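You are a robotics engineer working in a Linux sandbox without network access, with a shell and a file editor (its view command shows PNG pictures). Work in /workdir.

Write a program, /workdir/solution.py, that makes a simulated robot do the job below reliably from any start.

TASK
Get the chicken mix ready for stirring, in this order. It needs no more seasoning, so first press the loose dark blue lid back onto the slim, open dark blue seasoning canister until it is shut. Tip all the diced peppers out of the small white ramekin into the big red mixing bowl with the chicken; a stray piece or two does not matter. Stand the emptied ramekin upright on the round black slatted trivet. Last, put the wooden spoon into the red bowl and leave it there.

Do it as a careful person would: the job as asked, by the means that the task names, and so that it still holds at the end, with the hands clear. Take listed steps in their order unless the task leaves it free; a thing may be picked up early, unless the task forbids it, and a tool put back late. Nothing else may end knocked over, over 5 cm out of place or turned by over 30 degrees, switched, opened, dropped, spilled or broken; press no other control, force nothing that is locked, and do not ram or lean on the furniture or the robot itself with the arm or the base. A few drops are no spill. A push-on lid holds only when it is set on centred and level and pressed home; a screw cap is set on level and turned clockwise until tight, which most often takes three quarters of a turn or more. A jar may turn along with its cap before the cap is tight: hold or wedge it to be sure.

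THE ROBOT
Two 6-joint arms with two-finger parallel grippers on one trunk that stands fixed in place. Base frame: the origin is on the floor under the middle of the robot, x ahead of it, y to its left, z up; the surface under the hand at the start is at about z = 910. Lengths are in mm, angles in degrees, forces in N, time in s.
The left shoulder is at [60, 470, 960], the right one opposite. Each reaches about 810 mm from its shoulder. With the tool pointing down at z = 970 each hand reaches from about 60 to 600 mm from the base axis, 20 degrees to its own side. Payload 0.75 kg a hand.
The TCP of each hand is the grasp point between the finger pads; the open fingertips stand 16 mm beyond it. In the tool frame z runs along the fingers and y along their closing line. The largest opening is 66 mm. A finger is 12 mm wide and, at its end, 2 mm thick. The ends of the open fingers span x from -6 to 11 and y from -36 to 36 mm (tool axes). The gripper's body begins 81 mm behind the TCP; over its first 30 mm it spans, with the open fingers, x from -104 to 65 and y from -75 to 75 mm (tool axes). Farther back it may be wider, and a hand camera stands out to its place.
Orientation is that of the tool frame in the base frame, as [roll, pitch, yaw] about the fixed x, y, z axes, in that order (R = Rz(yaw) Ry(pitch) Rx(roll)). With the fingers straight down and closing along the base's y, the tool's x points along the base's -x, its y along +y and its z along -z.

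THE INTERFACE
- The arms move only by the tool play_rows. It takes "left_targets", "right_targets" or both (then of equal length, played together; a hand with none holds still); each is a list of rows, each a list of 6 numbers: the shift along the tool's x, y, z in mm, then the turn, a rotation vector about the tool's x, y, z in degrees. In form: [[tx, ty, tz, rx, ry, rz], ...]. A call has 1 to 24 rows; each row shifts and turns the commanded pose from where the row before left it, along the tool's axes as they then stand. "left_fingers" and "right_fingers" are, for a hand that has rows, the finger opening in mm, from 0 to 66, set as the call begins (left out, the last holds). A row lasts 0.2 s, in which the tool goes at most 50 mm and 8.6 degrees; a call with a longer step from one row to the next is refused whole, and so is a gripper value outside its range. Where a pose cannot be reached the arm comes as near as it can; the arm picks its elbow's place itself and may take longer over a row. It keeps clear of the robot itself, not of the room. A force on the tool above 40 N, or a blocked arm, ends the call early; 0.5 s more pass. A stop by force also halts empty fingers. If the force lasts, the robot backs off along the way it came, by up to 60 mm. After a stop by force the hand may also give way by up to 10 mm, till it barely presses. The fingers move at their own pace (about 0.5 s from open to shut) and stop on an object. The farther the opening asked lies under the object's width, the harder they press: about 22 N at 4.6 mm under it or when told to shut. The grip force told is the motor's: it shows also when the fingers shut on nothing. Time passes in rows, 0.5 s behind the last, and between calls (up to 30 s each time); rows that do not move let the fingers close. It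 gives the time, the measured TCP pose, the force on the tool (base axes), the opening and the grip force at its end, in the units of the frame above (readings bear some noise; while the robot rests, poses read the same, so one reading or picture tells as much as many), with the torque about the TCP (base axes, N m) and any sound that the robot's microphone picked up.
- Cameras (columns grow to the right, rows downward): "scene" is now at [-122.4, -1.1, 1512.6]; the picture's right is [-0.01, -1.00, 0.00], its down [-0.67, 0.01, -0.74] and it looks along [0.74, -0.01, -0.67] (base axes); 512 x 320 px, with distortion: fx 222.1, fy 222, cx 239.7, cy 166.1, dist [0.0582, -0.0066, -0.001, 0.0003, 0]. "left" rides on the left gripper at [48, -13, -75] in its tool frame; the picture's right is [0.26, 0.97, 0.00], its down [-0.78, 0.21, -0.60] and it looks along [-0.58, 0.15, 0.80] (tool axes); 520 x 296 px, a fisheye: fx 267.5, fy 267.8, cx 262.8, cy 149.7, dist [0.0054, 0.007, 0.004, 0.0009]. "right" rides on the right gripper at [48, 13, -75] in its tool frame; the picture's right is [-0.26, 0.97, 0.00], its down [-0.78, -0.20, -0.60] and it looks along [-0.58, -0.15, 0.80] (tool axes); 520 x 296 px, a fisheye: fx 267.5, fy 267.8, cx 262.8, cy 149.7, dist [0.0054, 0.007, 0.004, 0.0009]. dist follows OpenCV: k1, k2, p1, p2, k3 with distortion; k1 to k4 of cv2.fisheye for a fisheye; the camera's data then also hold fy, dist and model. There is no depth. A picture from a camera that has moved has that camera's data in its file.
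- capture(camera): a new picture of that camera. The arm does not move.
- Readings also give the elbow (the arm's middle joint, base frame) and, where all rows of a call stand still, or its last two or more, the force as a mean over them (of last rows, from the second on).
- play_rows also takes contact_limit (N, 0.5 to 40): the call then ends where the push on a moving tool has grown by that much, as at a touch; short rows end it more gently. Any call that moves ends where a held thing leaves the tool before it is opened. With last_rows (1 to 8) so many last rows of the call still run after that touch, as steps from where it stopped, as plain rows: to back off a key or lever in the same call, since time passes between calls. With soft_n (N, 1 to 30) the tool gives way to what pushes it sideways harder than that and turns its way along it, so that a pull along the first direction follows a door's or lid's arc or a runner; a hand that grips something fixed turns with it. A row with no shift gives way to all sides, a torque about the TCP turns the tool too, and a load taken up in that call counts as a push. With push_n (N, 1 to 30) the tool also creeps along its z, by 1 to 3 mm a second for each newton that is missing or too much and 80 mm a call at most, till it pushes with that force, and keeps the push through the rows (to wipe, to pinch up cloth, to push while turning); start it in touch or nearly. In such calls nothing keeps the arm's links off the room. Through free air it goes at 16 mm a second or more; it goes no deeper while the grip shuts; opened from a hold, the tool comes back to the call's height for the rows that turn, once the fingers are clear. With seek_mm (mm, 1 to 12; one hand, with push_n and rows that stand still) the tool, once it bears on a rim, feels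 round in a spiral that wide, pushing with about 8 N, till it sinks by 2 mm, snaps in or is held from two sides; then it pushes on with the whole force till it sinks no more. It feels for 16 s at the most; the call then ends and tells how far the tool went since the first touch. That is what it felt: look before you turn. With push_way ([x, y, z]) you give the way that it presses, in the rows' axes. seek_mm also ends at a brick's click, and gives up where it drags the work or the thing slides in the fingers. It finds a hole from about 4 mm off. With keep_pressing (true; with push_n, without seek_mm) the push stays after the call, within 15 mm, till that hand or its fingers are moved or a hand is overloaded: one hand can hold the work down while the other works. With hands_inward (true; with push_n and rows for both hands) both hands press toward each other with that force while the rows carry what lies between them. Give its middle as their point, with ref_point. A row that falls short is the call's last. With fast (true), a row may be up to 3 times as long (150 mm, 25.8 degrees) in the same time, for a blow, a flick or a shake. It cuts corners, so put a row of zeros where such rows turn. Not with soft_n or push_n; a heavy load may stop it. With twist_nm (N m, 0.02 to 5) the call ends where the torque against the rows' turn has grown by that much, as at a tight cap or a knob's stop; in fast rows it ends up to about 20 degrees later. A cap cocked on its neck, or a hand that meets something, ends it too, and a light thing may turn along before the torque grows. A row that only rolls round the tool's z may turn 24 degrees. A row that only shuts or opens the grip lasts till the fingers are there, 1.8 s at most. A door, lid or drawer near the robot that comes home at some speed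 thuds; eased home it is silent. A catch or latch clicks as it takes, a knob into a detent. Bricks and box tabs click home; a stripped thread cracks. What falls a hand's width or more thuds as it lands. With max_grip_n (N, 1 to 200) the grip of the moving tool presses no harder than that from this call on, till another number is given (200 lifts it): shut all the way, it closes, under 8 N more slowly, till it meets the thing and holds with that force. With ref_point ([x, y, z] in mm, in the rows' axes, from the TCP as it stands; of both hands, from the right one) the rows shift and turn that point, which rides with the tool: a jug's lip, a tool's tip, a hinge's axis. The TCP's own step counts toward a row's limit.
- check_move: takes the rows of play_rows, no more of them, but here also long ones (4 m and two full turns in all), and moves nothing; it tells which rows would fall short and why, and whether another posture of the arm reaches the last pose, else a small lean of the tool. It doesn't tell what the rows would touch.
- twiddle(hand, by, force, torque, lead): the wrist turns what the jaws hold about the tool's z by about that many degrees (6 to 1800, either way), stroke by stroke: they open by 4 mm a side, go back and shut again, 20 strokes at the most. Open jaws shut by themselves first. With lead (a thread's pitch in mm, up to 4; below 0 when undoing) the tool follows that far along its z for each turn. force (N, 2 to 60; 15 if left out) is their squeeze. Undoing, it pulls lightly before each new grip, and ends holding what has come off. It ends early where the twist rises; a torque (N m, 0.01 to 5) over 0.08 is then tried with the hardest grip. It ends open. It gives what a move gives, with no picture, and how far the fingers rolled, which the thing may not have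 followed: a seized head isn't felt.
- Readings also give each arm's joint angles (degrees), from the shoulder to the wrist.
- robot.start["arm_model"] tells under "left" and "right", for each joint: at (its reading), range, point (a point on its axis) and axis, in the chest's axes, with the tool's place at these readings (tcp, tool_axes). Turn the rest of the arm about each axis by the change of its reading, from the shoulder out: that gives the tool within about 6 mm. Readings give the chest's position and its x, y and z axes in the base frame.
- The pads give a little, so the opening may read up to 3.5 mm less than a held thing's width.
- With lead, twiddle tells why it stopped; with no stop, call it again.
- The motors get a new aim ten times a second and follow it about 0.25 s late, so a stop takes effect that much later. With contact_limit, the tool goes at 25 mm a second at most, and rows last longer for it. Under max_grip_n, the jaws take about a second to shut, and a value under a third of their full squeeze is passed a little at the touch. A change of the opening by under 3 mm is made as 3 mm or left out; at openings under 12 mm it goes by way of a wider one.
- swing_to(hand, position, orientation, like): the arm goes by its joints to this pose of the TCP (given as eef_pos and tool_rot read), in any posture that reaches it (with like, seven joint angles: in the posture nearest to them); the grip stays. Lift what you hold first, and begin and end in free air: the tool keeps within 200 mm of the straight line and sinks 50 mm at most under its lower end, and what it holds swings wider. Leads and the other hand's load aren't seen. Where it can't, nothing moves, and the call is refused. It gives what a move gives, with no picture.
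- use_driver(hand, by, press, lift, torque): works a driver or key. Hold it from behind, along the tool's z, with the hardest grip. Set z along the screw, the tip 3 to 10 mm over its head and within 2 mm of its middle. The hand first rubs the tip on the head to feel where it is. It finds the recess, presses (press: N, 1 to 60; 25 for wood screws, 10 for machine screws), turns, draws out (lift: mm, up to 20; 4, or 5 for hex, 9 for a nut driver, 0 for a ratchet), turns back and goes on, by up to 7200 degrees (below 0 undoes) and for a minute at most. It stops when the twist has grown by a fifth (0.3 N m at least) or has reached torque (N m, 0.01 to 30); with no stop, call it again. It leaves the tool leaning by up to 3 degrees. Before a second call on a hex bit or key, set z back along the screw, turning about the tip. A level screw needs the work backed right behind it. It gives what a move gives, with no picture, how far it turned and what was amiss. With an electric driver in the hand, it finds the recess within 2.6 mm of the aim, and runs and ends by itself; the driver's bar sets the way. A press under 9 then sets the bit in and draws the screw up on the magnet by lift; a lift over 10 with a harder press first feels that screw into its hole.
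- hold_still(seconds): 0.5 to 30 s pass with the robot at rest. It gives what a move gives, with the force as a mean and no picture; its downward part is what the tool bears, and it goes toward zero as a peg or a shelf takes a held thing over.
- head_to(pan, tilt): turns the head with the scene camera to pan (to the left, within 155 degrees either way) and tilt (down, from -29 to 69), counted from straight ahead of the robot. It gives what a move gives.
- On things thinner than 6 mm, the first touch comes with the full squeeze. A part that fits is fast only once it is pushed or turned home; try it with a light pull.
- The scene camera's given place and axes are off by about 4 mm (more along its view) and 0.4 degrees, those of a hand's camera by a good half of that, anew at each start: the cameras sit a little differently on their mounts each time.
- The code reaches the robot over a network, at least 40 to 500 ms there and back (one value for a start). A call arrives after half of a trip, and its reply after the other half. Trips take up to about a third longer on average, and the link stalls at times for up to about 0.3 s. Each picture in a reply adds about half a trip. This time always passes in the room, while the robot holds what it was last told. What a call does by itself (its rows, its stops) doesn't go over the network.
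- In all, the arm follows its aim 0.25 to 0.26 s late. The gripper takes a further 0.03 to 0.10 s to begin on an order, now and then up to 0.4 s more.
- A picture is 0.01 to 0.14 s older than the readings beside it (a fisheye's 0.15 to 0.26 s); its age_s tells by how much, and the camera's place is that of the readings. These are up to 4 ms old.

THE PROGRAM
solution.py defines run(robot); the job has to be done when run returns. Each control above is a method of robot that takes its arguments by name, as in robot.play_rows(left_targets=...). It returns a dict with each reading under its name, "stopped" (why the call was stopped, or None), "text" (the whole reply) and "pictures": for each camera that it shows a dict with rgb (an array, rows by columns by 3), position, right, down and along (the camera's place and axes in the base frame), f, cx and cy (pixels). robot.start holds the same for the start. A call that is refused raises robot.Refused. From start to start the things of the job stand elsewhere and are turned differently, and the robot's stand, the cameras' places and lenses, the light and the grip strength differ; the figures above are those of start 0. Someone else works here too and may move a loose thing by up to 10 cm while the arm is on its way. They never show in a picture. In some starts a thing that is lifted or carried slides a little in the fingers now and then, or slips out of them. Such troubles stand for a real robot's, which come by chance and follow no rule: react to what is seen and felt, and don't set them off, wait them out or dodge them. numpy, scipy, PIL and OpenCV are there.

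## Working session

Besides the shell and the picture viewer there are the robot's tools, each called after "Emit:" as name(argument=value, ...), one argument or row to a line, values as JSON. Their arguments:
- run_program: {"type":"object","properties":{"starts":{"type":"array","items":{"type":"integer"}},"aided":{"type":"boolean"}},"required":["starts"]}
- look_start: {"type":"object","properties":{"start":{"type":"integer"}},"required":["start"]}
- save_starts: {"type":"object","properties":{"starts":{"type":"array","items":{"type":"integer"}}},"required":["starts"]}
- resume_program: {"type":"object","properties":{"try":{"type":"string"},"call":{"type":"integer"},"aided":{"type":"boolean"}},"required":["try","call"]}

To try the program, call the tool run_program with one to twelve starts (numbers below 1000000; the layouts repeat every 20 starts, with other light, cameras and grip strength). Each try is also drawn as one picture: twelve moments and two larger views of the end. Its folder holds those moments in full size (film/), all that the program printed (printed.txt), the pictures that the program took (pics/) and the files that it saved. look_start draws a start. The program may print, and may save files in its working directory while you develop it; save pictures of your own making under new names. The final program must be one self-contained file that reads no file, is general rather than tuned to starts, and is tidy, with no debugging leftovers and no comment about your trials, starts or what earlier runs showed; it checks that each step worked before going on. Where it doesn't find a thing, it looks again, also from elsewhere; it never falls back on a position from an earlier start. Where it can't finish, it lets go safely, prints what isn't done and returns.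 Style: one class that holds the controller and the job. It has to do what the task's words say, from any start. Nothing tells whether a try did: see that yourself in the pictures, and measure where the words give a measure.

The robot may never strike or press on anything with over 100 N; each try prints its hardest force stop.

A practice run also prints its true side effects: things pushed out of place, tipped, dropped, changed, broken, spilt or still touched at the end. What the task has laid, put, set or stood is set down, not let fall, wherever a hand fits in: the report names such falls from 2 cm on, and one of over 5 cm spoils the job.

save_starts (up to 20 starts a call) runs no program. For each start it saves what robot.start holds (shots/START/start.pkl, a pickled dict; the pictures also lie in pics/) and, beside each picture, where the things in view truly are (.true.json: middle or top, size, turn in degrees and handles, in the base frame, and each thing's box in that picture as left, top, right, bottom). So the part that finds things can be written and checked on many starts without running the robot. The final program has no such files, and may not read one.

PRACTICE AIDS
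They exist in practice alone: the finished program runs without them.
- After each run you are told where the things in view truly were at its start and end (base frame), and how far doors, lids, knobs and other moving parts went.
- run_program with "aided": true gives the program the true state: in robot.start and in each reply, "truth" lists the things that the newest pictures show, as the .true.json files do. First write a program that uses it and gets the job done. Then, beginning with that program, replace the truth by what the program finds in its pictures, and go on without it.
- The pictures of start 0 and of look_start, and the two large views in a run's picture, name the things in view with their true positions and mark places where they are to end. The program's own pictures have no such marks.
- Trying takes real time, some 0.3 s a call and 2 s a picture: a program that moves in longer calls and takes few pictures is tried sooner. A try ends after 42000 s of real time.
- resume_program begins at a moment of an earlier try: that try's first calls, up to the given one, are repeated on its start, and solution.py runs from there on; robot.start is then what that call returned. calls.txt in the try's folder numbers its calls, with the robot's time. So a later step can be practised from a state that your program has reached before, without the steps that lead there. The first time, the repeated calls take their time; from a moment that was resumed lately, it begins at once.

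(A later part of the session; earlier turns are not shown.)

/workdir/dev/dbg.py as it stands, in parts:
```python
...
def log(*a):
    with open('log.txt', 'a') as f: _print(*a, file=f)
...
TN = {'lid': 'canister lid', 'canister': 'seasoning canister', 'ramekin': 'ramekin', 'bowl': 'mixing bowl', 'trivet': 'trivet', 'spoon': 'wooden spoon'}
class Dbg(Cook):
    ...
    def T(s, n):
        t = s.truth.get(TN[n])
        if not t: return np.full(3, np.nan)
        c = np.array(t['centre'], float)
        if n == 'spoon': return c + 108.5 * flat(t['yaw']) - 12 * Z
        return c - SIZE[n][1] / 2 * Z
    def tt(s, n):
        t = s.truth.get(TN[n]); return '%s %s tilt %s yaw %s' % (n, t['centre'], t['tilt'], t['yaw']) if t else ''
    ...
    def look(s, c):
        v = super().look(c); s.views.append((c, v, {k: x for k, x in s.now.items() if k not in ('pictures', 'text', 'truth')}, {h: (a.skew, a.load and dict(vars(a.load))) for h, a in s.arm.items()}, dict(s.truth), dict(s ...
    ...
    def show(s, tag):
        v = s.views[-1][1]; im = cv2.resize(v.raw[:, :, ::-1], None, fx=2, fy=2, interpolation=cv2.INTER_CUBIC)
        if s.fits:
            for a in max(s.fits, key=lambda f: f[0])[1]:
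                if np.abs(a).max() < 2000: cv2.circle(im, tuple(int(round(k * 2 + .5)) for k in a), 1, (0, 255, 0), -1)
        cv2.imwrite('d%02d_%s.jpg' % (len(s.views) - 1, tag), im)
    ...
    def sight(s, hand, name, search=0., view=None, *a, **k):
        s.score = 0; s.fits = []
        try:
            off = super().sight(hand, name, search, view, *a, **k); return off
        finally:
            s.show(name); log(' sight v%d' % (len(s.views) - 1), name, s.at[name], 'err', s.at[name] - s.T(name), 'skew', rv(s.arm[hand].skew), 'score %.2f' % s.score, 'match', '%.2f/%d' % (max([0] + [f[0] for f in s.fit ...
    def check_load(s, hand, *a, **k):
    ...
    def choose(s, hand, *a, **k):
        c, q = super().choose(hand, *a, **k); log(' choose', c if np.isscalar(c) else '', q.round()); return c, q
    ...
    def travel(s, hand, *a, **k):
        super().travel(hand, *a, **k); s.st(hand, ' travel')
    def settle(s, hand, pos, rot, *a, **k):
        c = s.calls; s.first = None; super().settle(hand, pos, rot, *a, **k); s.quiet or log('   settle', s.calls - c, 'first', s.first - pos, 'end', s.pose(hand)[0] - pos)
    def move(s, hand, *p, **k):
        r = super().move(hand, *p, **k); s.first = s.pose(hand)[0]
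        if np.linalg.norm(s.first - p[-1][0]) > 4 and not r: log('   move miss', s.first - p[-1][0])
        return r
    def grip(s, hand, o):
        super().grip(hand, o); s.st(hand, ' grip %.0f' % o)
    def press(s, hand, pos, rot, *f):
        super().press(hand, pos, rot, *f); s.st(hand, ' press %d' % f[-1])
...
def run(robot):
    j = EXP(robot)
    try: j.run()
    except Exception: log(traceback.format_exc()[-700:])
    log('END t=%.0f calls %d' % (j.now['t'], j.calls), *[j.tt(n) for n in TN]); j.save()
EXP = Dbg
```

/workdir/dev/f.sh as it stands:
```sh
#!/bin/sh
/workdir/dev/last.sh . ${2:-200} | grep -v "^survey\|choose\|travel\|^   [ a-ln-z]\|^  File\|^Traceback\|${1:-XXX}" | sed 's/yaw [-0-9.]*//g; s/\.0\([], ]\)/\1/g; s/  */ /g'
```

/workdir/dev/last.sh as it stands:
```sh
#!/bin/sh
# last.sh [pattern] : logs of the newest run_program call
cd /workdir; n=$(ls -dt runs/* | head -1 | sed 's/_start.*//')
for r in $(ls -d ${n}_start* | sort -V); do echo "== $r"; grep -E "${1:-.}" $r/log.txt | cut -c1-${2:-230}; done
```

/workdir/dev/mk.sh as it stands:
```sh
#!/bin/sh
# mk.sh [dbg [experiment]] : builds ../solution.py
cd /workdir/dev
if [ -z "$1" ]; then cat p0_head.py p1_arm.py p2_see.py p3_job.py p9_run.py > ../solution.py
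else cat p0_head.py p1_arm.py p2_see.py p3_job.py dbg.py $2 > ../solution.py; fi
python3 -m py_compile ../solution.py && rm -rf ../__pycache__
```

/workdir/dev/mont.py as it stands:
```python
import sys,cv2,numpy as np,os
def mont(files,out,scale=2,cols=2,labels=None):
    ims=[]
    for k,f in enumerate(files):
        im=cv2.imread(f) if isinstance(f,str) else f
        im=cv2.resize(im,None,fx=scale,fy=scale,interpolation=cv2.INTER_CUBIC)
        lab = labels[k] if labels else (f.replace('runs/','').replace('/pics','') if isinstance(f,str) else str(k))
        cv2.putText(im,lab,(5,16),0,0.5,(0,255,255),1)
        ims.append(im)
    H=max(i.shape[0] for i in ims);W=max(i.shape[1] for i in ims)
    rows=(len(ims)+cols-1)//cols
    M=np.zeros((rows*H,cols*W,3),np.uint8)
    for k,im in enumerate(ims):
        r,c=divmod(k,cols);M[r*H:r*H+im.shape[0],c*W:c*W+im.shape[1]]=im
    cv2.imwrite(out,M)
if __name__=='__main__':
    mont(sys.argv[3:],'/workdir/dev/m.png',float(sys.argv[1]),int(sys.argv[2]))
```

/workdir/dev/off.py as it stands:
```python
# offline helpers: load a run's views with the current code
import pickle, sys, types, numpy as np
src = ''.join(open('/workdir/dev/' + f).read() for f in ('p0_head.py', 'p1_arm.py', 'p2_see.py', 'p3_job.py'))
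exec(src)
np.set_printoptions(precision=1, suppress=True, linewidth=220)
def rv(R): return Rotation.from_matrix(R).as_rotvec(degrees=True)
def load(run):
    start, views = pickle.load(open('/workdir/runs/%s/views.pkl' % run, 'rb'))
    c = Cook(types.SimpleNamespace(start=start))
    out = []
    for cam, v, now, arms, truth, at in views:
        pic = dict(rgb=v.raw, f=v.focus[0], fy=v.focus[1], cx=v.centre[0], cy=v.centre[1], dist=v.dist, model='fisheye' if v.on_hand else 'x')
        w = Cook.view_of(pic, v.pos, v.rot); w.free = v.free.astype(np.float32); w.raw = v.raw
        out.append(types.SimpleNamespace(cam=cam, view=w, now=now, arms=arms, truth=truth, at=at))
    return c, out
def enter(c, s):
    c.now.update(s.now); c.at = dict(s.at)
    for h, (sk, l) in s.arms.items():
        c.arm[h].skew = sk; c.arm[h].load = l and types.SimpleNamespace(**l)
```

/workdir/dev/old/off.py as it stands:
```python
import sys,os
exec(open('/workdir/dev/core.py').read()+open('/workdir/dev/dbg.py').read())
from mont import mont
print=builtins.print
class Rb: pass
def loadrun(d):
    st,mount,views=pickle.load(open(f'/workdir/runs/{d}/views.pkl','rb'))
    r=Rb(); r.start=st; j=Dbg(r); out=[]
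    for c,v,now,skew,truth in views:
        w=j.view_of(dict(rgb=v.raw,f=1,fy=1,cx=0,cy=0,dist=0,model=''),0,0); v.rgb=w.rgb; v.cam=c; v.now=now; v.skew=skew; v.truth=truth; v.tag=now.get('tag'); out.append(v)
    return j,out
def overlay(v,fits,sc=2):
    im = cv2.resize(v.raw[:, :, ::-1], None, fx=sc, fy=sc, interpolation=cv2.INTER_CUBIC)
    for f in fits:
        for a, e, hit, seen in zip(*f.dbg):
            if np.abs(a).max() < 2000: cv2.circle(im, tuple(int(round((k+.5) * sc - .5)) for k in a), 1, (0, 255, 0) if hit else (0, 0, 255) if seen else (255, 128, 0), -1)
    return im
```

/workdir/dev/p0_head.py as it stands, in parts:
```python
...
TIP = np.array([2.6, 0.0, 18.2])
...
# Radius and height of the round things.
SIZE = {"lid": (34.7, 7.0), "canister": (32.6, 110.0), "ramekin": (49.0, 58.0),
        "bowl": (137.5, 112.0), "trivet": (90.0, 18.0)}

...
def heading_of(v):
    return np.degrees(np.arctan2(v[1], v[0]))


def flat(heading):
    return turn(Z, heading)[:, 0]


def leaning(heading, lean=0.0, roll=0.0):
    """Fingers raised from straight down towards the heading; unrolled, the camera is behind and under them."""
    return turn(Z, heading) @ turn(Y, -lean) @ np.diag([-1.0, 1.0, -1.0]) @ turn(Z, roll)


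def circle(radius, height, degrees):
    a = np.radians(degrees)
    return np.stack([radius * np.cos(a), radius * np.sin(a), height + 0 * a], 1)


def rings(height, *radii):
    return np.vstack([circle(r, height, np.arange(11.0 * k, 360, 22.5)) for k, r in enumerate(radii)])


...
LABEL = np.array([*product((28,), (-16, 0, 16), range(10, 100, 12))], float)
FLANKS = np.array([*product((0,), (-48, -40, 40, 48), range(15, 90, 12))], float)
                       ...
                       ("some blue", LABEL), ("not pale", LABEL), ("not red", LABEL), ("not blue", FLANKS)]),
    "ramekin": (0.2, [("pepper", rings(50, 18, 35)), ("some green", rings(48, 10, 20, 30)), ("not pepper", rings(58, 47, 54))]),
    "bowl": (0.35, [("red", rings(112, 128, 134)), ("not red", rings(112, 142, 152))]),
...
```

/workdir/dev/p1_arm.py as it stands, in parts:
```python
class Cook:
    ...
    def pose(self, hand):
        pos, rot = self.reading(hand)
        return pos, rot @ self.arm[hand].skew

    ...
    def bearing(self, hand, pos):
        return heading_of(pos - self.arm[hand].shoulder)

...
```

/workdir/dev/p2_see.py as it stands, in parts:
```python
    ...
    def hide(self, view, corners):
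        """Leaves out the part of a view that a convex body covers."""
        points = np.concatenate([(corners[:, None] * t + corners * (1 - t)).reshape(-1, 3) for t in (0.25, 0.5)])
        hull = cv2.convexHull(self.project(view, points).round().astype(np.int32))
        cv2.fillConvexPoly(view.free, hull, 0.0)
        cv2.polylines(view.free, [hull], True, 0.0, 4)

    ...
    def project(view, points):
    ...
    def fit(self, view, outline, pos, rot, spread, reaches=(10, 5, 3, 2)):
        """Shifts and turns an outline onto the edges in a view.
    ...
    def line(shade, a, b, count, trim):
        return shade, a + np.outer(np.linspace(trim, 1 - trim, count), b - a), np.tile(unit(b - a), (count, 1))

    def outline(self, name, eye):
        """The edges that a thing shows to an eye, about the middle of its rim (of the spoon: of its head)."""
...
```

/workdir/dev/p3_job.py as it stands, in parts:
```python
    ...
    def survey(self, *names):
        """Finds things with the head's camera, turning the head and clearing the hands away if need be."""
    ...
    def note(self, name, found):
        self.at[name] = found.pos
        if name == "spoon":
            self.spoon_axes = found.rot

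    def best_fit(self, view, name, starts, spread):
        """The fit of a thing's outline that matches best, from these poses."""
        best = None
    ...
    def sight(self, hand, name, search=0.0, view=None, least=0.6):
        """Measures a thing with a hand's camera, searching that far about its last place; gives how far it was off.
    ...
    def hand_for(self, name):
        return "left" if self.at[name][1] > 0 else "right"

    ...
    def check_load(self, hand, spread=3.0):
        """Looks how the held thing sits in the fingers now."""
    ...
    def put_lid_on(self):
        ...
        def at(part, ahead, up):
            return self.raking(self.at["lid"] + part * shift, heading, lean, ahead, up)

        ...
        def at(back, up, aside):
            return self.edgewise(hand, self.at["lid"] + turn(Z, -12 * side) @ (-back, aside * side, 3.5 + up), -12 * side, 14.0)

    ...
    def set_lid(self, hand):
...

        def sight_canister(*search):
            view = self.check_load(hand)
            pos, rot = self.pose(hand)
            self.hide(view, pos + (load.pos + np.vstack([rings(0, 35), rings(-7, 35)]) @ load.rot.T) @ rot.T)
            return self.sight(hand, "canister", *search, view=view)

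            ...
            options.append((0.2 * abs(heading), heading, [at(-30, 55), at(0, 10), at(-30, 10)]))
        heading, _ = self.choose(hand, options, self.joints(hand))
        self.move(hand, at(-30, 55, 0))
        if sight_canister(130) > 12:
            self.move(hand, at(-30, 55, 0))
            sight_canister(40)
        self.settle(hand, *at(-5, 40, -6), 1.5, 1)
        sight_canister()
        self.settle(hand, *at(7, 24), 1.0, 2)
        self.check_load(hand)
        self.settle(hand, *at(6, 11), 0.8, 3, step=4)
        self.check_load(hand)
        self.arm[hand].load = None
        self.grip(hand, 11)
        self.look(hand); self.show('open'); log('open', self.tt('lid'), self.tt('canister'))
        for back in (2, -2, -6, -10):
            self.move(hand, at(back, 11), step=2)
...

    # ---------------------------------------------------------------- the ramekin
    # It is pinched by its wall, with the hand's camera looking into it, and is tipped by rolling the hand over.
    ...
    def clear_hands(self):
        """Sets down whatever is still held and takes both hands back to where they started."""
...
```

Emit:
run_program(
  starts=[0,1,2,5],
  aided=true,
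)

```text
start 0: the program ran to its end; ended at 83 s after 63 calls; force stops 0; side effects: none; picture: runs/042_start0/film.png
truly, at the start (base frame, mm): seasoning canister middle [400.0, -280.0, 965.0], turned -90.0 degrees; ramekin middle [360.0, 190.0, 939.0], turned -90.0 degrees; mixing bowl middle [400.0, -50.0, 966.0], turned -90.0 degrees; trivet middle [340.0, 360.0, 919.0], turned -90.0 degrees; wooden spoon middle [537.0, -345.0, 922.0], turned -89.0 degrees; canister lid middle [340.0, -380.0, 914.0], turned -90.0 degrees; spoon rest middle [537.0, -335.0, 917.0], turned -89.0 degrees; top worktop unit drawer middle [458.0, 370.0, 780.0], slid to 0.0 (shut 0.0, open 475.0)
truly, at the end (base frame, mm): seasoning canister middle [400.0, -280.0, 965.0], turned -90.0 degrees; ramekin middle [360.0, 190.0, 939.0], turned -90.0 degrees; mixing bowl middle [400.0, -50.0, 966.0], turned -90.0 degrees; trivet middle [340.0, 360.0, 919.0], turned -90.0 degrees; wooden spoon middle [537.0, -345.0, 922.0], turned -89.0 degrees; canister lid middle [404.0, -283.0, 1022.0], turned -68.0 degrees; spoon rest middle [537.0, -335.0, 917.0], turned -89.0 degrees; top worktop unit drawer middle [458.0, 370.0, 780.0], slid to 0.0 (shut 0.0, open 475.0)
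truly, parts that move: top worktop unit drawer slides from 0 (shut) to 475 (open) mm: 0 at the start, 0 to 0 on the way, 0 at the end; right pan cupboard door turns from 0 (shut) to 108 (open) degrees: 0 at the start, 0 to 0 on the way, 0 at the end; left pan cupboard door turns from 0 (shut) to 108 (open) degrees: 0 at the start, 0 to 0 on the way, 0 at the end

start 1: the program ran to its end; ended at 94 s after 65 calls; force stops 0; side effects: none; picture: runs/042_start1/film.png
truly, at the start (base frame, mm): seasoning canister middle [400.0, -280.0, 965.0], turned -90.0 degrees; ramekin middle [360.0, 190.0, 939.0], turned -90.0 degrees; mixing bowl middle [400.0, -50.0, 966.0], turned -90.0 degrees; trivet middle [340.0, 360.0, 919.0], turned -90.0 degrees; wooden spoon middle [537.0, -345.0, 922.0], turned -89.0 degrees; canister lid middle [340.0, -380.0, 914.0], turned -90.0 degrees; spoon rest middle [537.0, -335.0, 917.0], turned -89.0 degrees; top worktop unit drawer middle [458.0, 370.0, 780.0], slid to 0.0 (shut 0.0, open 475.0); chip bowl middle [580.0, -750.0, 953.0], turned -90.0 degrees
truly, at the end (base frame, mm): seasoning canister middle [400.0, -280.0, 965.0], turned -90.0 degrees; ramekin middle [360.0, 190.0, 939.0], turned -90.0 degrees; mixing bowl middle [400.0, -50.0, 966.0], turned -90.0 degrees; trivet middle [340.0, 360.0, 919.0], turned -90.0 degrees; wooden spoon middle [537.0, -345.0, 922.0], turned -89.0 degrees; canister lid middle [403.0, -278.0, 1022.0], turned -73.0 degrees; spoon rest middle [537.0, -335.0, 917.0], turned -89.0 degrees; top worktop unit drawer middle [458.0, 370.0, 780.0], slid to 0.0 (shut 0.0, open 475.0)
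truly, parts that move: top worktop unit drawer slides from 0 (shut) to 475 (open) mm: 0 at the start, 0 to 0 on the way, 0 at the end; right pan cupboard door turns from 0 (shut) to 108 (open) degrees: 0 at the start, 0 to 0 on the way, 0 at the end; left pan cupboard door turns from 0 (shut) to 108 (open) degrees: 0 at the start, 0 to 0 on the way, 0 at the end

start 2: the program ran to its end; ended at 83 s after 66 calls; force stops 0; side effects: none; picture: runs/042_start2/film.png
truly, at the start (base frame, mm): seasoning canister middle [400.0, -180.0, 965.0], turned -90.0 degrees; ramekin middle [360.0, 290.0, 939.0], turned -90.0 degrees; mixing bowl middle [400.0, 50.0, 966.0], turned -90.0 degrees; trivet middle [340.0, 460.0, 919.0], turned -90.0 degrees; wooden spoon middle [537.0, -245.0, 922.0], turned -89.0 degrees; canister lid middle [340.0, -280.0, 914.0], turned -90.0 degrees; chip bowl middle [580.0, -650.0, 953.0], turned -90.0 degrees; top worktop unit drawer middle [458.0, 470.0, 780.0], slid to 0.0 (shut 0.0, open 475.0); spoon rest middle [537.0, -235.0, 917.0], turned -89.0 degrees
truly, at the end (base frame, mm): seasoning canister middle [400.0, -180.0, 965.0], turned -90.0 degrees; ramekin middle [360.0, 290.0, 939.0], turned -90.0 degrees; mixing bowl middle [400.0, 50.0, 966.0], turned -90.0 degrees; trivet middle [340.0, 460.0, 919.0], turned -90.0 degrees; wooden spoon middle [537.0, -245.0, 922.0], turned -89.0 degrees; canister lid middle [404.0, -182.0, 1022.0], turned -74.0 degrees; spoon rest middle [537.0, -235.0, 917.0], turned -89.0 degrees; top worktop unit drawer middle [458.0, 470.0, 780.0], slid to 0.0 (shut 0.0, open 475.0)
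truly, parts that move: top worktop unit drawer slides from 0 (shut) to 475 (open) mm: 0 at the start, 0 to 0 on the way, 0 at the end; right pan cupboard door turns from 0 (shut) to 108 (open) degrees: 0 at the start, 0 to 0 on the way, 0 at the end

start 5: the program ran to its end; ended at 80 s after 68 calls; force stops 0; side effects: none; picture: runs/042_start5/film.png
truly, at the start (base frame, mm): seasoning canister middle [400.0, -230.0, 965.0], turned -90.0 degrees; ramekin middle [360.0, 240.0, 939.0], turned -90.0 degrees; mixing bowl middle [400.0, 0.0, 966.0], turned -90.0 degrees; trivet middle [340.0, 410.0, 919.0], turned -90.0 degrees; wooden spoon middle [537.0, -295.0, 922.0], turned -89.0 degrees; canister lid middle [340.0, -330.0, 914.0], turned -90.0 degrees; spoon rest middle [537.0, -285.0, 917.0], turned -89.0 degrees; top worktop unit drawer middle [458.0, 420.0, 780.0], slid to 0.0 (shut 0.0, open 475.0); chip bowl middle [580.0, -700.0, 953.0], turned -90.0 degrees
truly, at the end (base frame, mm): seasoning canister middle [400.0, -230.0, 965.0], turned -90.0 degrees; ramekin middle [360.0, 240.0, 939.0], turned -90.0 degrees; mixing bowl middle [400.0, 0.0, 966.0], turned -90.0 degrees; trivet middle [340.0, 410.0, 919.0], turned -90.0 degrees; wooden spoon middle [537.0, -295.0, 922.0], turned -89.0 degrees; canister lid middle [404.0, -228.0, 1022.0], turned -71.0 degrees; spoon rest middle [537.0, -285.0, 917.0], turned -89.0 degrees; top worktop unit drawer middle [458.0, 420.0, 780.0], slid to 0.0 (shut 0.0, open 475.0)
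truly, parts that move: top worktop unit drawer slides from 0 (shut) to 475 (open) mm: 0 at the start, 0 to 0 on the way, 0 at the end; right pan cupboard door turns from 0 (shut) to 108 (open) degrees: 0 at the start, 0 to 0 on the way, 0 at the end; left pan cupboard door turns from 0 (shut) to 108 (open) degrees: 0 at the start, 0 to 0 on the way, 0 at the end
```

```bash
cd /workdir; dev/last.sh . 220 | grep -A9 -B3 "grip 11" | grep -v "^--" | sed 's/yaw [-0-9.]*//g; s/\.0\([], ]\)/\1/g; s/  */ /g' | grep -v "^-[26]\|^-10"
```

```text
 sight v13 canister [ 396.3 -284.6 906.3] err [-3.7 -4.6 -3.7] skew [-2. -1. -1.] score 0.00 match 0.85/2
 load v14 lid [-4.3 -0.2 42. ] tilt [14.4 -0.3] at [ 404. -285. 1039.6] w 6.1 g 22.3 match 0.92/1 | true lid [405, -280, 1042] tilt 15 canister [400, -280, 965] tilt 0 
 load v15 lid [-4.2 -0.5 41.6] tilt [14.5 -1. ] at [ 402.2 -284.3 1026.7] w 6.1 g 22 match 0.77/10 | true lid [404, -279, 1029] tilt 15 canister [400, -280, 965] tilt 0 
 grip 11 c52 t=73 pos [ 361.1 -280.5 1032. ] lead [-0.8 0.9 2.1] F [ 1. -2.5 0.3] w 11 g 0 q [ 61 -13 145 -102 61 -138]
open lid [404, -279, 1026] tilt 15 canister [400, -280, 965] tilt 0 
2 lid [404, -279, 1027] tilt 17 canister [400, -280, 965] tilt 0 
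 sight v21 lid [ 395.9 -286.3 1011.6] err [-8.1 -3.3 -6.9] skew [-2.3 -1. -1.4] score 0.00 match 0.30/2
lid [404, -283, 1022] tilt 7 canister [400, -280, 965] tilt 0 
END t=83 calls 63 lid [404, -283, 1022] tilt 7 canister [400, -280, 965] tilt 0 ramekin [360, 190, 939] tilt 0 bowl [400, -50, 966] tilt 0 trivet [340, 36
== runs/042_start1
 sight v14 canister [ 398.4 -299.4 900.8] err [ -1.6 -19.4 -9.2] skew [-3.9 -3.3 -0.5] score 0.00 match 0.87/2
 load v15 lid [-2. 1.8 42.9] tilt [14.2 -0.1] at [ 405.5 -300. 1034.1] w 6.1 g 28.4 match 0.93/1 | true lid [404, -279, 1041] tilt 15 canister [400, -280, 965] tilt 0 
 load v16 lid [-2. 1.8 42.9] tilt [14. 0.3] at [ 405.1 -300. 1021.1] w 6.1 g 29.2 match 0.78/10 | true lid [404, -278, 1028] tilt 15 canister [400, -280, 965] tilt 0 
 grip 11 c54 t=82 pos [ 363. -297.4 1029.9] lead [ 0.8 1.4 10.6] F [ 2.1 1.1 -5.1] w 11 g 0 q [ 56 -20 147 -102 51 -143]
open lid [404, -277, 1027] tilt 17 canister [400, -280, 965] tilt 0 
2 lid [404, -278, 1026] tilt 15 canister [400, -280, 965] tilt 0 
 sight v22 lid [ 396.5 -301.9 1004.1] err [ -6.5 -23.9 -14.4] skew [-4.3 -3.2 -0.1] score 0.00 match 0.61/2
lid [403, -278, 1022] tilt 7 canister [400, -280, 965] tilt 0 
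END t=94 calls 65 lid [403, -278, 1022] tilt 7 canister [400, -280, 965] tilt 0 ramekin [360, 190, 939] tilt 0 bowl [400, -50, 966] tilt 0 trivet [340, 36
== runs/042_start2
 sight v14 canister [ 398.8 -175.3 915.4] err [-1.2 4.7 5.4] skew [ 0.6 -0.6 0.8] score 0.00 match 0.93/1
 load v15 lid [-5. 0.9 43.8] tilt [14.2 -0.2] at [ 406.1 -175.4 1048.1] w 6 g 33.7 match 1.00/1 | true lid [404, -180, 1041] tilt 15 canister [400, -180, 965] tilt 0 
 load v16 lid [-5. 1.2 43.6] tilt [14.7 0.4] at [ 405.6 -177.2 1034.9] w 6 g 32.4 match 0.70/10 | true lid [403, -182, 1028] tilt 15 canister [400, -180, 965] tilt 0 
 grip 11 c55 t=73 pos [ 362.4 -172.3 1041. ] lead [ 0.5 -0.8 15.2] F [-0.5 -1.5 -1.5] w 11 g 0.1 q [ 70 3 124 -94 68 -145]
open lid [404, -182, 1025] tilt 15 canister [400, -180, 965] tilt 0 
2 lid [404, -182, 1025] tilt 15 canister [400, -180, 965] tilt 0 
 sight v22 lid [ 398.6 -177. 1020.6] err [-5.4 5. 2.1] skew [ 0.5 -0.8 0.1] score 0.00 match 0.34/2
lid [404, -182, 1022] tilt 7 canister [400, -180, 965] tilt 0 
END t=82 calls 66 lid [404, -182, 1022] tilt 7 canister [400, -180, 965] tilt 0 ramekin [360, 290, 939] tilt 0 bowl [400, 50, 966] tilt 0 trivet [340, 460
== runs/042_start5
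 sight v14 canister [ 410.1 -263.8 898.5] err [ 10.1 -33.8 -11.5] skew [-4.9 -8.2 -2.8] score 0.00 match 0.83/2
 load v15 lid [-0.5 2. 44.2] tilt [14.2 0.2] at [ 417.8 -262.9 1031.1] w 6.1 g 26.5 match 0.97/1 | true lid [405, -229, 1040] tilt 16 canister [400, -230, 965] tilt 0 
 load v16 lid [-0.5 2.1 44.2] tilt [14.2 0.2] at [ 416.1 -264.3 1019. ] w 6.1 g 26.3 match 0.71/10 | true lid [403, -228, 1028] tilt 15 canister [400, -230, 965] tilt 0 
 grip 11 c57 t=72 pos [ 372.6 -263.2 1028. ] lead [-1.9 -0.7 9.4] F [ 5. 4. -2.9] w 11.2 g 0 q [ 55 -16 142 -103 46 -140]
open lid [403, -228, 1026] tilt 16 canister [400, -230, 965] tilt 0 
2 lid [403, -228, 1026] tilt 15 canister [400, -230, 965] tilt 0 
 sight v22 lid [ 411.6 -265.7 1007.1] err [ 7.6 -37.7 -11.4] skew [-5.2 -8.4 -3.4] score 0.00 match 0.22/2
lid [404, -228, 1022] tilt 7 canister [400, -230, 965] tilt 0 
END t=80 calls 68 lid [404, -228, 1022] tilt 7 canister [400, -230, 965] tilt 0 ramekin [360, 240, 939] tilt 0 bowl [400, 0, 966] tilt 0 trivet [340, 410.
```

```bash
cd /workdir; for s in 0 1 2 5; do grep -E "^(open|-?[0-9]+) lid" runs/042_start$s/log.txt | sed 's/canister.*//; s/\.0//g' | tr '\n' ';'; echo; done; python3 - <<'E'
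import cv2,glob,sys
sys.path.insert(0,'dev')
from mont import mont
fs=sorted(glob.glob('runs/042_start1/d*'))
fs=[f for f in fs if 16<=int(f.split('/d')[-1][:2])<=21]
ims=[cv2.imread(f)[0:400,300:750] for f in fs]
mont(ims,'dev/m.png',1.1,3,fs)
E
```

```text
open lid [404, -279, 1026] tilt 15 yaw -73 ;2 lid [404, -279, 1027] tilt 17 yaw -75 ;-2 lid [404, -283, 1022] tilt 7 yaw -68 ;-6 lid [404, -283, 1022] tilt 7 yaw -68 ;-10 lid [404, -283, 1022] tilt 7 yaw -68 ;
open lid [404, -277, 1027] tilt 17 yaw -74 ;2 lid [404, -278, 1026] tilt 15 yaw -73 ;-2 lid [403, -278, 1022] tilt 7 yaw -73 ;-6 lid [403, -278, 1022] tilt 7 yaw -73 ;-10 lid [403, -278, 1022] tilt 7 yaw -73 ;
open lid [404, -182, 1025] tilt 15 yaw -74 ;2 lid [404, -182, 1025] tilt 15 yaw -75 ;-2 lid [404, -182, 1025] tilt 13 yaw -74 ;-6 lid [404, -182, 1022] tilt 7 yaw -74 ;-10 lid [404, -182, 1022] tilt 7 yaw -74 ;
open lid [403, -228, 1026] tilt 16 yaw -70 ;2 lid [403, -228, 1026] tilt 15 yaw -70 ;-2 lid [404, -228, 1025] tilt 15 yaw -71 ;-6 lid [404, -228, 1022] tilt 7 yaw -71 ;-10 lid [404, -228, 1022] tilt 7 yaw -71 ;
```

View /workdir/dev/m.png

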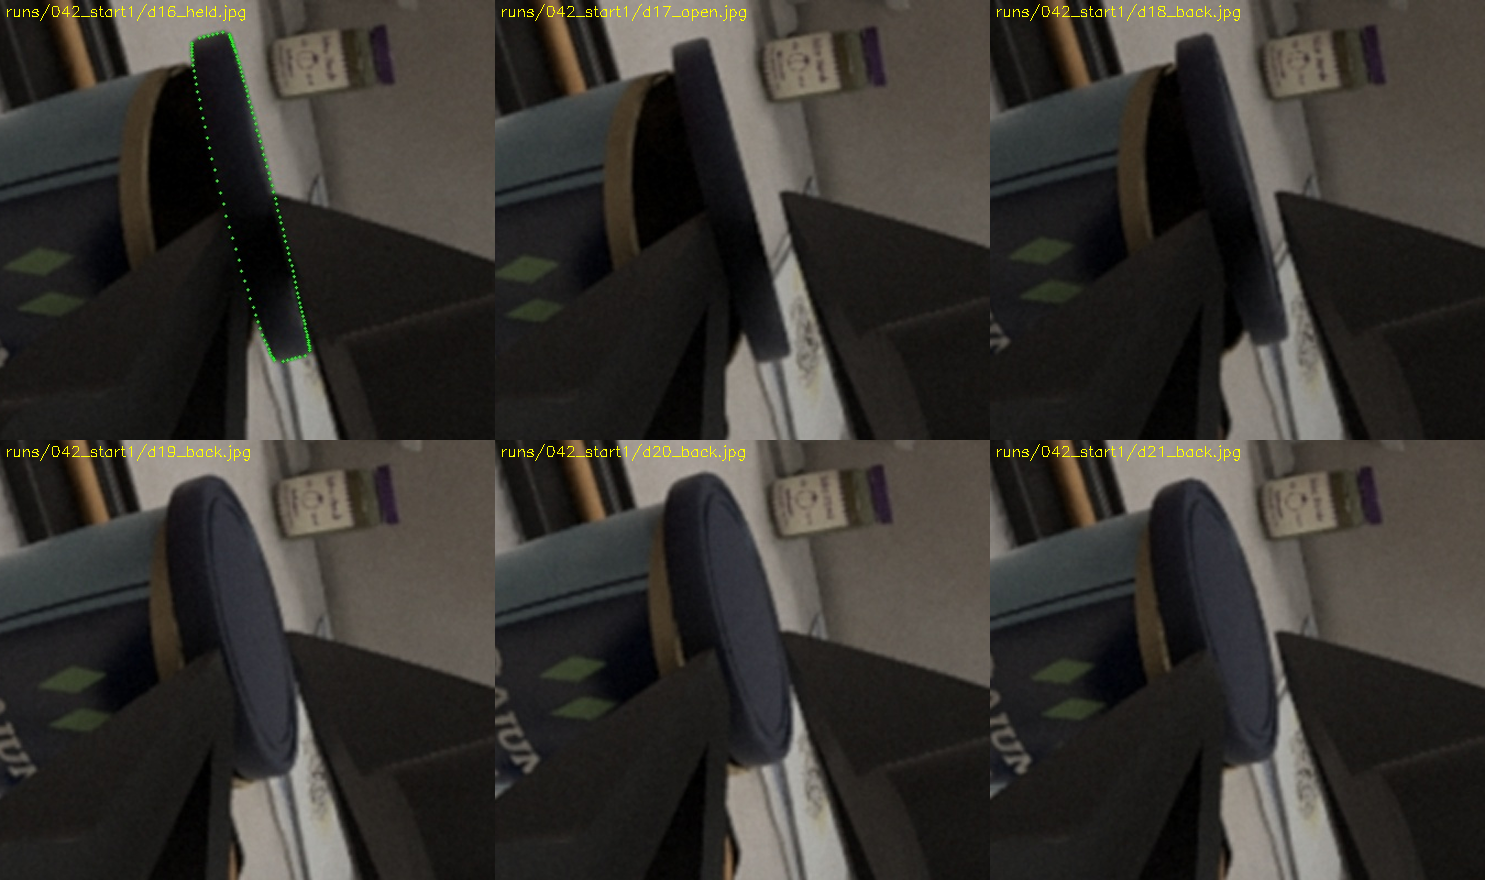

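```bash
cd /workdir/dev; cat > t_rel.py <<'E'
exec(open('off.py').read())
import glob,os
def outl(c, eye, walls=True):
    o = c.outline('canister', eye)
    radius=32.3
    facing = np.degrees(np.arccos(min(radius / np.hypot(eye[0], eye[1]), 1.0)))
    left, right = circle(radius, 0.0, heading_of(eye) + np.array([-facing, facing]))
    return o + [c.line("darkness", right - 105 * Z, right - 6*Z, 40, 0.02), c.line("darkness", left - 6*Z, left - 105 * Z, 40, 0.02)]*walls
ims=[]
for run in sys.argv[1:]:
    c,V=load(run)
    for i,s in enumerate(V):
        l=s.arms['right'][1]
        if s.cam!='right' or not l or l['name']!='lid': continue
        tl=np.array(s.truth['canister lid']['centre']); tc=np.array(s.truth['seasoning canister']['centre'])
        if np.hypot(*(tl-tc)[:2])>45: continue
        enter(c,s); v=s.view; v.free[:]=1
        pos,rot=c.pose('right'); L=c.arm['right'].load
        c.call=lambda *a,**k:{'pictures':{'right':dict(rgb=v.raw,f=v.focus[0],fy=v.focus[1],cx=v.centre[0],cy=v.centre[1],dist=v.dist,model='fisheye')}}
        v=c.check_load('right'); v.raw=s.view.raw
        c.hide(v, pos + (L.pos + np.vstack([rings(0, 35), rings(-7, 35)]) @ L.rot.T) @ rot.T)
        lid=pos+rot@(L.pos-3.5*L.rot[:,2])
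        can=V[min(i+1,len(V)-1)].at['canister']
        out=[]
        for walls in (0,1):
            best=None
            for re in ((10,5,3,2),(20,12,6,3,2)):
                f=c.fit(v,lambda e:outl(c,e,walls),can+110*Z,np.eye(3),[2.5,2.5,2.5,1,1,.01],re)
                best=f if not best or f.match>best.match else best
            out+=[lid-best.pos-(tl-tc-55*Z),'%.2f'%best.match,best.rot[:2,2]*57.3]
        print(run,i,'true',tl-tc-55*Z,'old',lid-can-110*Z-(tl-tc-55*Z),'rim',*out[:2],'walls',*out[3:])
        if tl[2]<1031:
            im=cv2.resize(v.raw[:,:,::-1],None,fx=3,fy=3,interpolation=cv2.INTER_CUBIC); im=np.clip(im*1.6,0,255).astype(np.uint8)
            pts=np.vstack([p for _,p,_ in outl(c,best.rot.T@(v.pos-best.pos))])
            for a in c.project(v,best.pos+pts@best.rot.T): cv2.circle(im,tuple(int(round(k*3+1)) for k in a),1,(0,255,0),-1)
            ims.append(im[:620,100:1000])
from mont import mont
mont(ims[:4],'m.png',0.85,2)
E
python3 t_rel.py 042_start0 042_start1 042_start2 042_start5 041_start0 041_start1
```

```text
042_start0 12 true [-28.  -5.  56.] old [ 0.   0.3 -0.5] rim [ 0.2 -0.9 -0.2] 0.99 walls [-0.2 -0.8 -0. ] 0.83 [ 0.1 -0.7]
042_start0 13 true [-7. -6. 32.] old [ 0.9 -0.7 -1.3] rim [ 1.4 -0.6 -1.3] 0.83 walls [ 1.3 -0.6 -1.2] 0.77 [0.3 0.2]
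042_start0 14 true [ 5.  0. 22.] old [ 1.8 -0.4 -2.1] rim [ 2.7 -1.3 -2.2] 0.65 walls [ 2.7 -0.9 -2.3] 0.59 [-0.4  0.4]
042_start0 15 true [4. 1. 9.] old [ 1.  -0.7 -2. ] rim [ 1.7 -1.  -2. ] 0.49 walls [ 1.8 -0.3 -1.4] 0.67 [0.7 0. ]
042_start1 12 true [-23.  18.  67.] old [ 3.6  1.8 -5.2] rim [ 4.5 -1.7 -0. ] 0.91 walls [ 4.6 -1.7 -0.1] 0.83 [ 1.8 -2.7]
042_start1 13 true [-35.  -4.  54.] old [ 0.5  3.4 -0.7] rim [-0.2  3.7 -1.8] 0.98 walls [-1.1  4.  -1.2] 0.78 [-0.9  0.6]
042_start1 14 true [-7. -7. 37.] old [ 0.5 -0.1 -1.5] rim [ 0.6 -0.4 -1.9] 0.88 walls [-1.5 -0.1 -0.5] 0.74 [-0.8 -0.3]
042_start1 15 true [ 4.  1. 21.] old [ 2.2 -1.6 -1.1] rim [ 3.  -0.9 -1.4] 0.68 walls [ 3.1 -0.8 -1.5] 0.62 [ 0.7 -0. ]
042_start1 16 true [4. 2. 8.] old [ 1.8 -2.7 -1.1] rim [ 2.5 -1.3 -1.2] 0.50 walls [ 2.9 -1.4 -1.7] 0.65 [0.1 0.6]
042_start2 12 true [-16.  -1.  47.] old [ 0.5 -0.4 -1.3] rim [ 0.4 -0.2 -2.1] 0.97 walls [ 0.7 -0.2 -2.4] 0.84 [-0.2  0.7]
042_start2 13 true [-32.   1.  54.] old [ 1.2 -0.5 -1.3] rim [ 1.2 -0.5 -1.2] 0.98 walls [ 0.1 -0.2 -0.5] 0.79 [-0.2  0.4]
042_start2 14 true [-6. -6. 36.] old [ 2.  -1.1 -0.9] rim [ 2.2 -1.  -1. ] 0.93 walls [ 2.5 -1.  -1.2] 0.85 [0.3 0.5]
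042_start2 15 true [ 4.  0. 21.] old [ 2.4 -0.1 -1.7] rim [ 2.9 -1.3 -2.1] 0.67 walls [ 2.7 -0.9 -2.1] 0.64 [-0.3  0.5]
042_start2 16 true [ 3. -2.  8.] old [ 2.9  0.1 -1.9] rim [ 3.1 -0.8 -1.6] 0.56 walls [ 3.4 -0.9 -1.9] 0.68 [0.1 0.5]
042_start5 12 true [-28.  29.  73.] old [10.4  4.1 -8.1] rim [12.5  0.1 -2.3] 0.54 walls [12.4  0.  -2.3] 0.42 [ 1.2 -0.5]
042_start5 13 true [-42.  -7.  61.] old [ 2.  10.9  0.3] rim [ 1.1 10.7 -0.7] 0.95 walls [ 0.9 10.9 -0.7] 0.74 [-0.7  0.3]
042_start5 14 true [ -8. -13.  32.] old [ 0.2  1.  -1.5] rim [ 0.2  1.  -1.8] 0.83 walls [-1.2  1.2 -0.9] 0.65 [-0.6 -0. ]
042_start5 15 true [ 5.  1. 20.] old [ 1.8 -0.1 -0.8] rim [ 2.6 -1.5 -0.8] 0.69 walls [ 3.1 -1.5 -1.4] 0.60 [ 0.2 -0. ]
042_start5 16 true [3. 2. 8.] old [ 2.1 -2.6 -0.9] rim [ 2.7 -2.1 -1.5] 0.42 walls [ 3.1 -2.1 -1.8] 0.47 [-0.4 -0.2]
041_start0 12 true [-30.  -1.  57.] old [ 1.2  0.4 -0.8] rim [ 1.4 -0.6 -0.6] 0.99 walls [ 0.4 -0.5  0.1] 0.81 [-0.1 -0.6]
041_start0 13 true [-7. -6. 35.] old [ 2.6  0.2 -1.6] rim [ 3.1 -0.2 -1.8] 0.86 walls [ 3.6 -0.1 -2.1] 0.77 [0.6 0.2]
041_start0 14 true [ 5.  1. 25.] old [ 2.2 -0.4 -2.1] rim [ 2.7 -0.8 -2.5] 0.69 walls [ 2.6 -0.5 -2.6] 0.64 [-0.4  1.1]
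041_start0 15 true [5. 1. 9.] old [ 1.6 -1.1 -1.7] rim [ 2.6 -1.5 -1.9] 0.49 walls [ 1.9 -0.5 -1.2] 0.61 [0.4 0.6]
041_start0 16 true [ 0.  1. 10.] old [ 1.5 -0.6 -1.3] rim [ 2.6 -0.5 -0.5] 0.56 walls [ 2.8 -0.5 -1. ] 0.65 [-0.3  0.9]
041_start1 12 true [-22.  18.  65.] old [ 3.3  2.3 -4. ] rim [ 4.3 -1.3  0.4] 0.89 walls [ 4.6 -1.4  0. ] 0.82 [ 1.6 -2.6]
041_start1 13 true [-35.  -2.  54.] old [ 0.9  3.1 -1.4] rim [ 0.7  3.3 -1.8] 0.96 walls [-1.   3.7 -0.7] 0.80 [-0.7  0.7]
041_start1 14 true [-6. -8. 35.] old [ 0.9  0.3 -0.9] rim [ 0.6 -0.1 -1.3] 0.86 walls [-1.   0.3 -0.2] 0.71 [-0.8 -0.1]
041_start1 15 true [ 5.  0. 22.] old [ 1.9 -1.2 -1.2] rim [ 2.2 -0.7 -1.2] 0.67 walls [ 2.6 -0.8 -1.5] 0.61 [1.  0.5]
041_start1 16 true [6. 2. 9.] old [ 1.8 -2.6 -1.5] rim [ 2.7 -1.8 -2.3] 0.50 walls [ 2.6 -1.  -2. ] 0.65 [0.4 0.7]
041_start1 17 true [0. 2. 9.] old [ 0.7 -1.3  0.1] rim [ 2.7 -0.6  0.5] 0.58 walls [ 3. -0.  0.] 0.60 [-0.3  1.3]
```

View /workdir/dev/m.png

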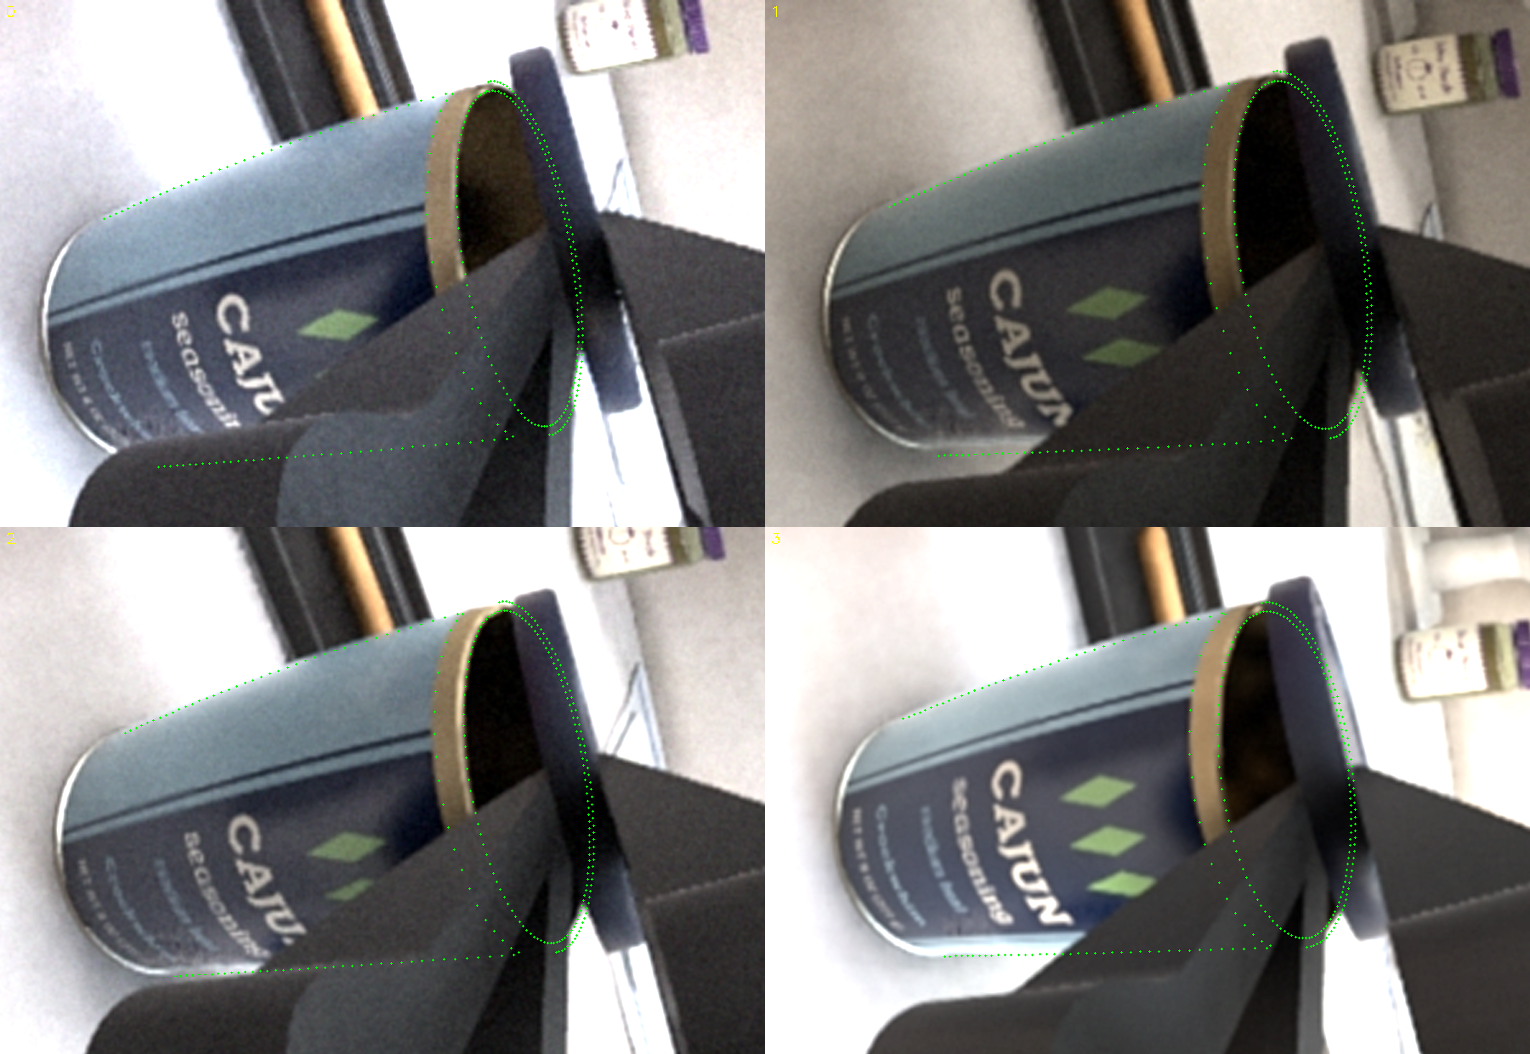

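```bash
cd /workdir/dev; python3 - <<'E'
s=open('p3_job.py').read()
a=s.index("        self.settle(hand, *at(7, 24), 1.0, 2)")
b=s.index("    # ---------------------------------------------------------------- the ramekin")
s=s[:a]+'''        self.settle(hand, *at(6, 22, -1), 1.0, 2)
        sight_canister(least=0.3)
        self.settle(hand, *at(5.5, 10.5, -1), 0.7, 3, step=4)
        for _ in range(5):
            sight_canister(least=0.3)
            miss = at(self.ahead, 10, -1.1)[0] - self.pose(hand)[0]
            log('   miss', miss)
            if np.linalg.norm(miss * (1, 1, 0.4)) < 0.7:
                break
            self.settle(hand, *at(self.ahead, 10, -1.1), 0.4, 3, step=2)
        self.arm[hand].load = None
        self.grip(hand, 11)
        self.look(hand); self.show('open'); log('open', self.tt('lid'), self.tt('canister'))
        self.move(hand, at(-10, 10), step=2)
        self.move(hand, at(-40, 11), at(-40, 35, 8), step=15)
        self.look(hand); self.show('landed'); log('landed', self.tt('lid'), self.tt('canister'))

    def press_lid(self):
        self.clear_hands()
        self.survey("lidded canister")
        hand = self.hand_for("canister")
        heading = self.bearing(hand, self.at["canister"])

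        def tips_at(lean, ahead, up):
            rot = leaning(heading, lean)
            return self.at["canister"] + (113.5 + up) * Z + ahead * flat(heading) - rot @ TIP, rot

        lean, q = self.choose(hand, [(lean, lean, [tips_at(lean, 0, 60), tips_at(lean, 0, 0)]) for lean in range(0, 45, 5)])
        self.arm[hand].skew = np.eye(3)
        self.travel(hand, *tips_at(lean, 0, 60), q, fingers=66)
        self.sight(hand, "lidded canister", 130, least=0.3)
        self.settle(hand, *tips_at(lean, 0, 25), 1.2, 1)
        self.sight(hand, "lidded canister", 30, least=0.3)
        self.settle(hand, *tips_at(lean, 0, 10), 1.2, 2, fingers=0, rest=2)
        self.move(hand, tips_at(lean, 0, -1), step=3)
        try:
            for force in (10, 18, 24, 28):
                self.press(hand, *tips_at(lean, 0, -1), *np.linspace(force - 8, force, 6))
                if "snap" in self.now["text"]:
                    break
                self.look(hand); log('   ', self.tt('lid'), self.tt('canister'))
        except RuntimeError as stop:
            print("pressing ended early:", stop)
        snapped = "snap" in self.now["text"]
        self.move(hand, tips_at(lean, 0, 22), step=5)
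        if not snapped:
            raise RuntimeError("the lid has not snapped home")

'''+s[b:]
s=s.replace('''        def sight_canister(*search):''','''        def sight_canister(search=0.0, least=0.6):''')
s=s.replace('''return self.sight(hand, "canister", *search, view=view)''','''return self.sight(hand, "canister", search, view, least)''')
s=s.replace('''        if name == "spoon":
            self.spoon_axes = found.rot
''','''        if name == "spoon":
            self.spoon_axes = found.rot
        if name == "lidded canister":
            self.at["canister"] = found.pos
''')
open('p3_job.py','w').write(s)
s=open('p0_head.py').read()
s=s.replace('''SIZE = {"lid": (34.7, 7.0), "canister": (32.6, 110.0), "ramekin": (49.0, 58.0),
        "bowl"''','''SIZE = {"lid": (34.7, 7.0), "canister": (32.6, 110.0), "lidded canister": (34.7, 113.5),
        "ramekin": (49.0, 58.0), "bowl"''')
s=s.replace('''    "ramekin": (0.2, [''','''    "lidded canister": (0.3, [("blue", rings(113, 15, 30)), ("not blue", circle(41, 113, np.arange(70, 291, 10))),
                              ("some blue", LABEL), ("not pale", LABEL), ("not red", LABEL), ("not blue", FLANKS)]),
    "ramekin": (0.2, [''')
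open('p0_head.py','w').write(s)
s=open('dbg.py').read()
s=s.replace("TN = {","TN = {'lidded canister': 'seasoning canister', ").replace("return c - SIZE[n][1] / 2 * Z","return c - SIZE[n.split()[-1]][1] / 2 * Z").replace("for n in TN]","for n in list(TN)[1:]]").replace("s.show(name);","s.show(name.split()[0]);")
open('dbg.py','w').write(s)
E
cat > e5.py <<'E'
class E(Dbg):
    depth = 9; ahead = 4.1
    def run(s):
        s.put_lid_on(); s.press_lid()
EXP = E
E
./mk.sh dbg e5.py
```

```text
(no output)
```

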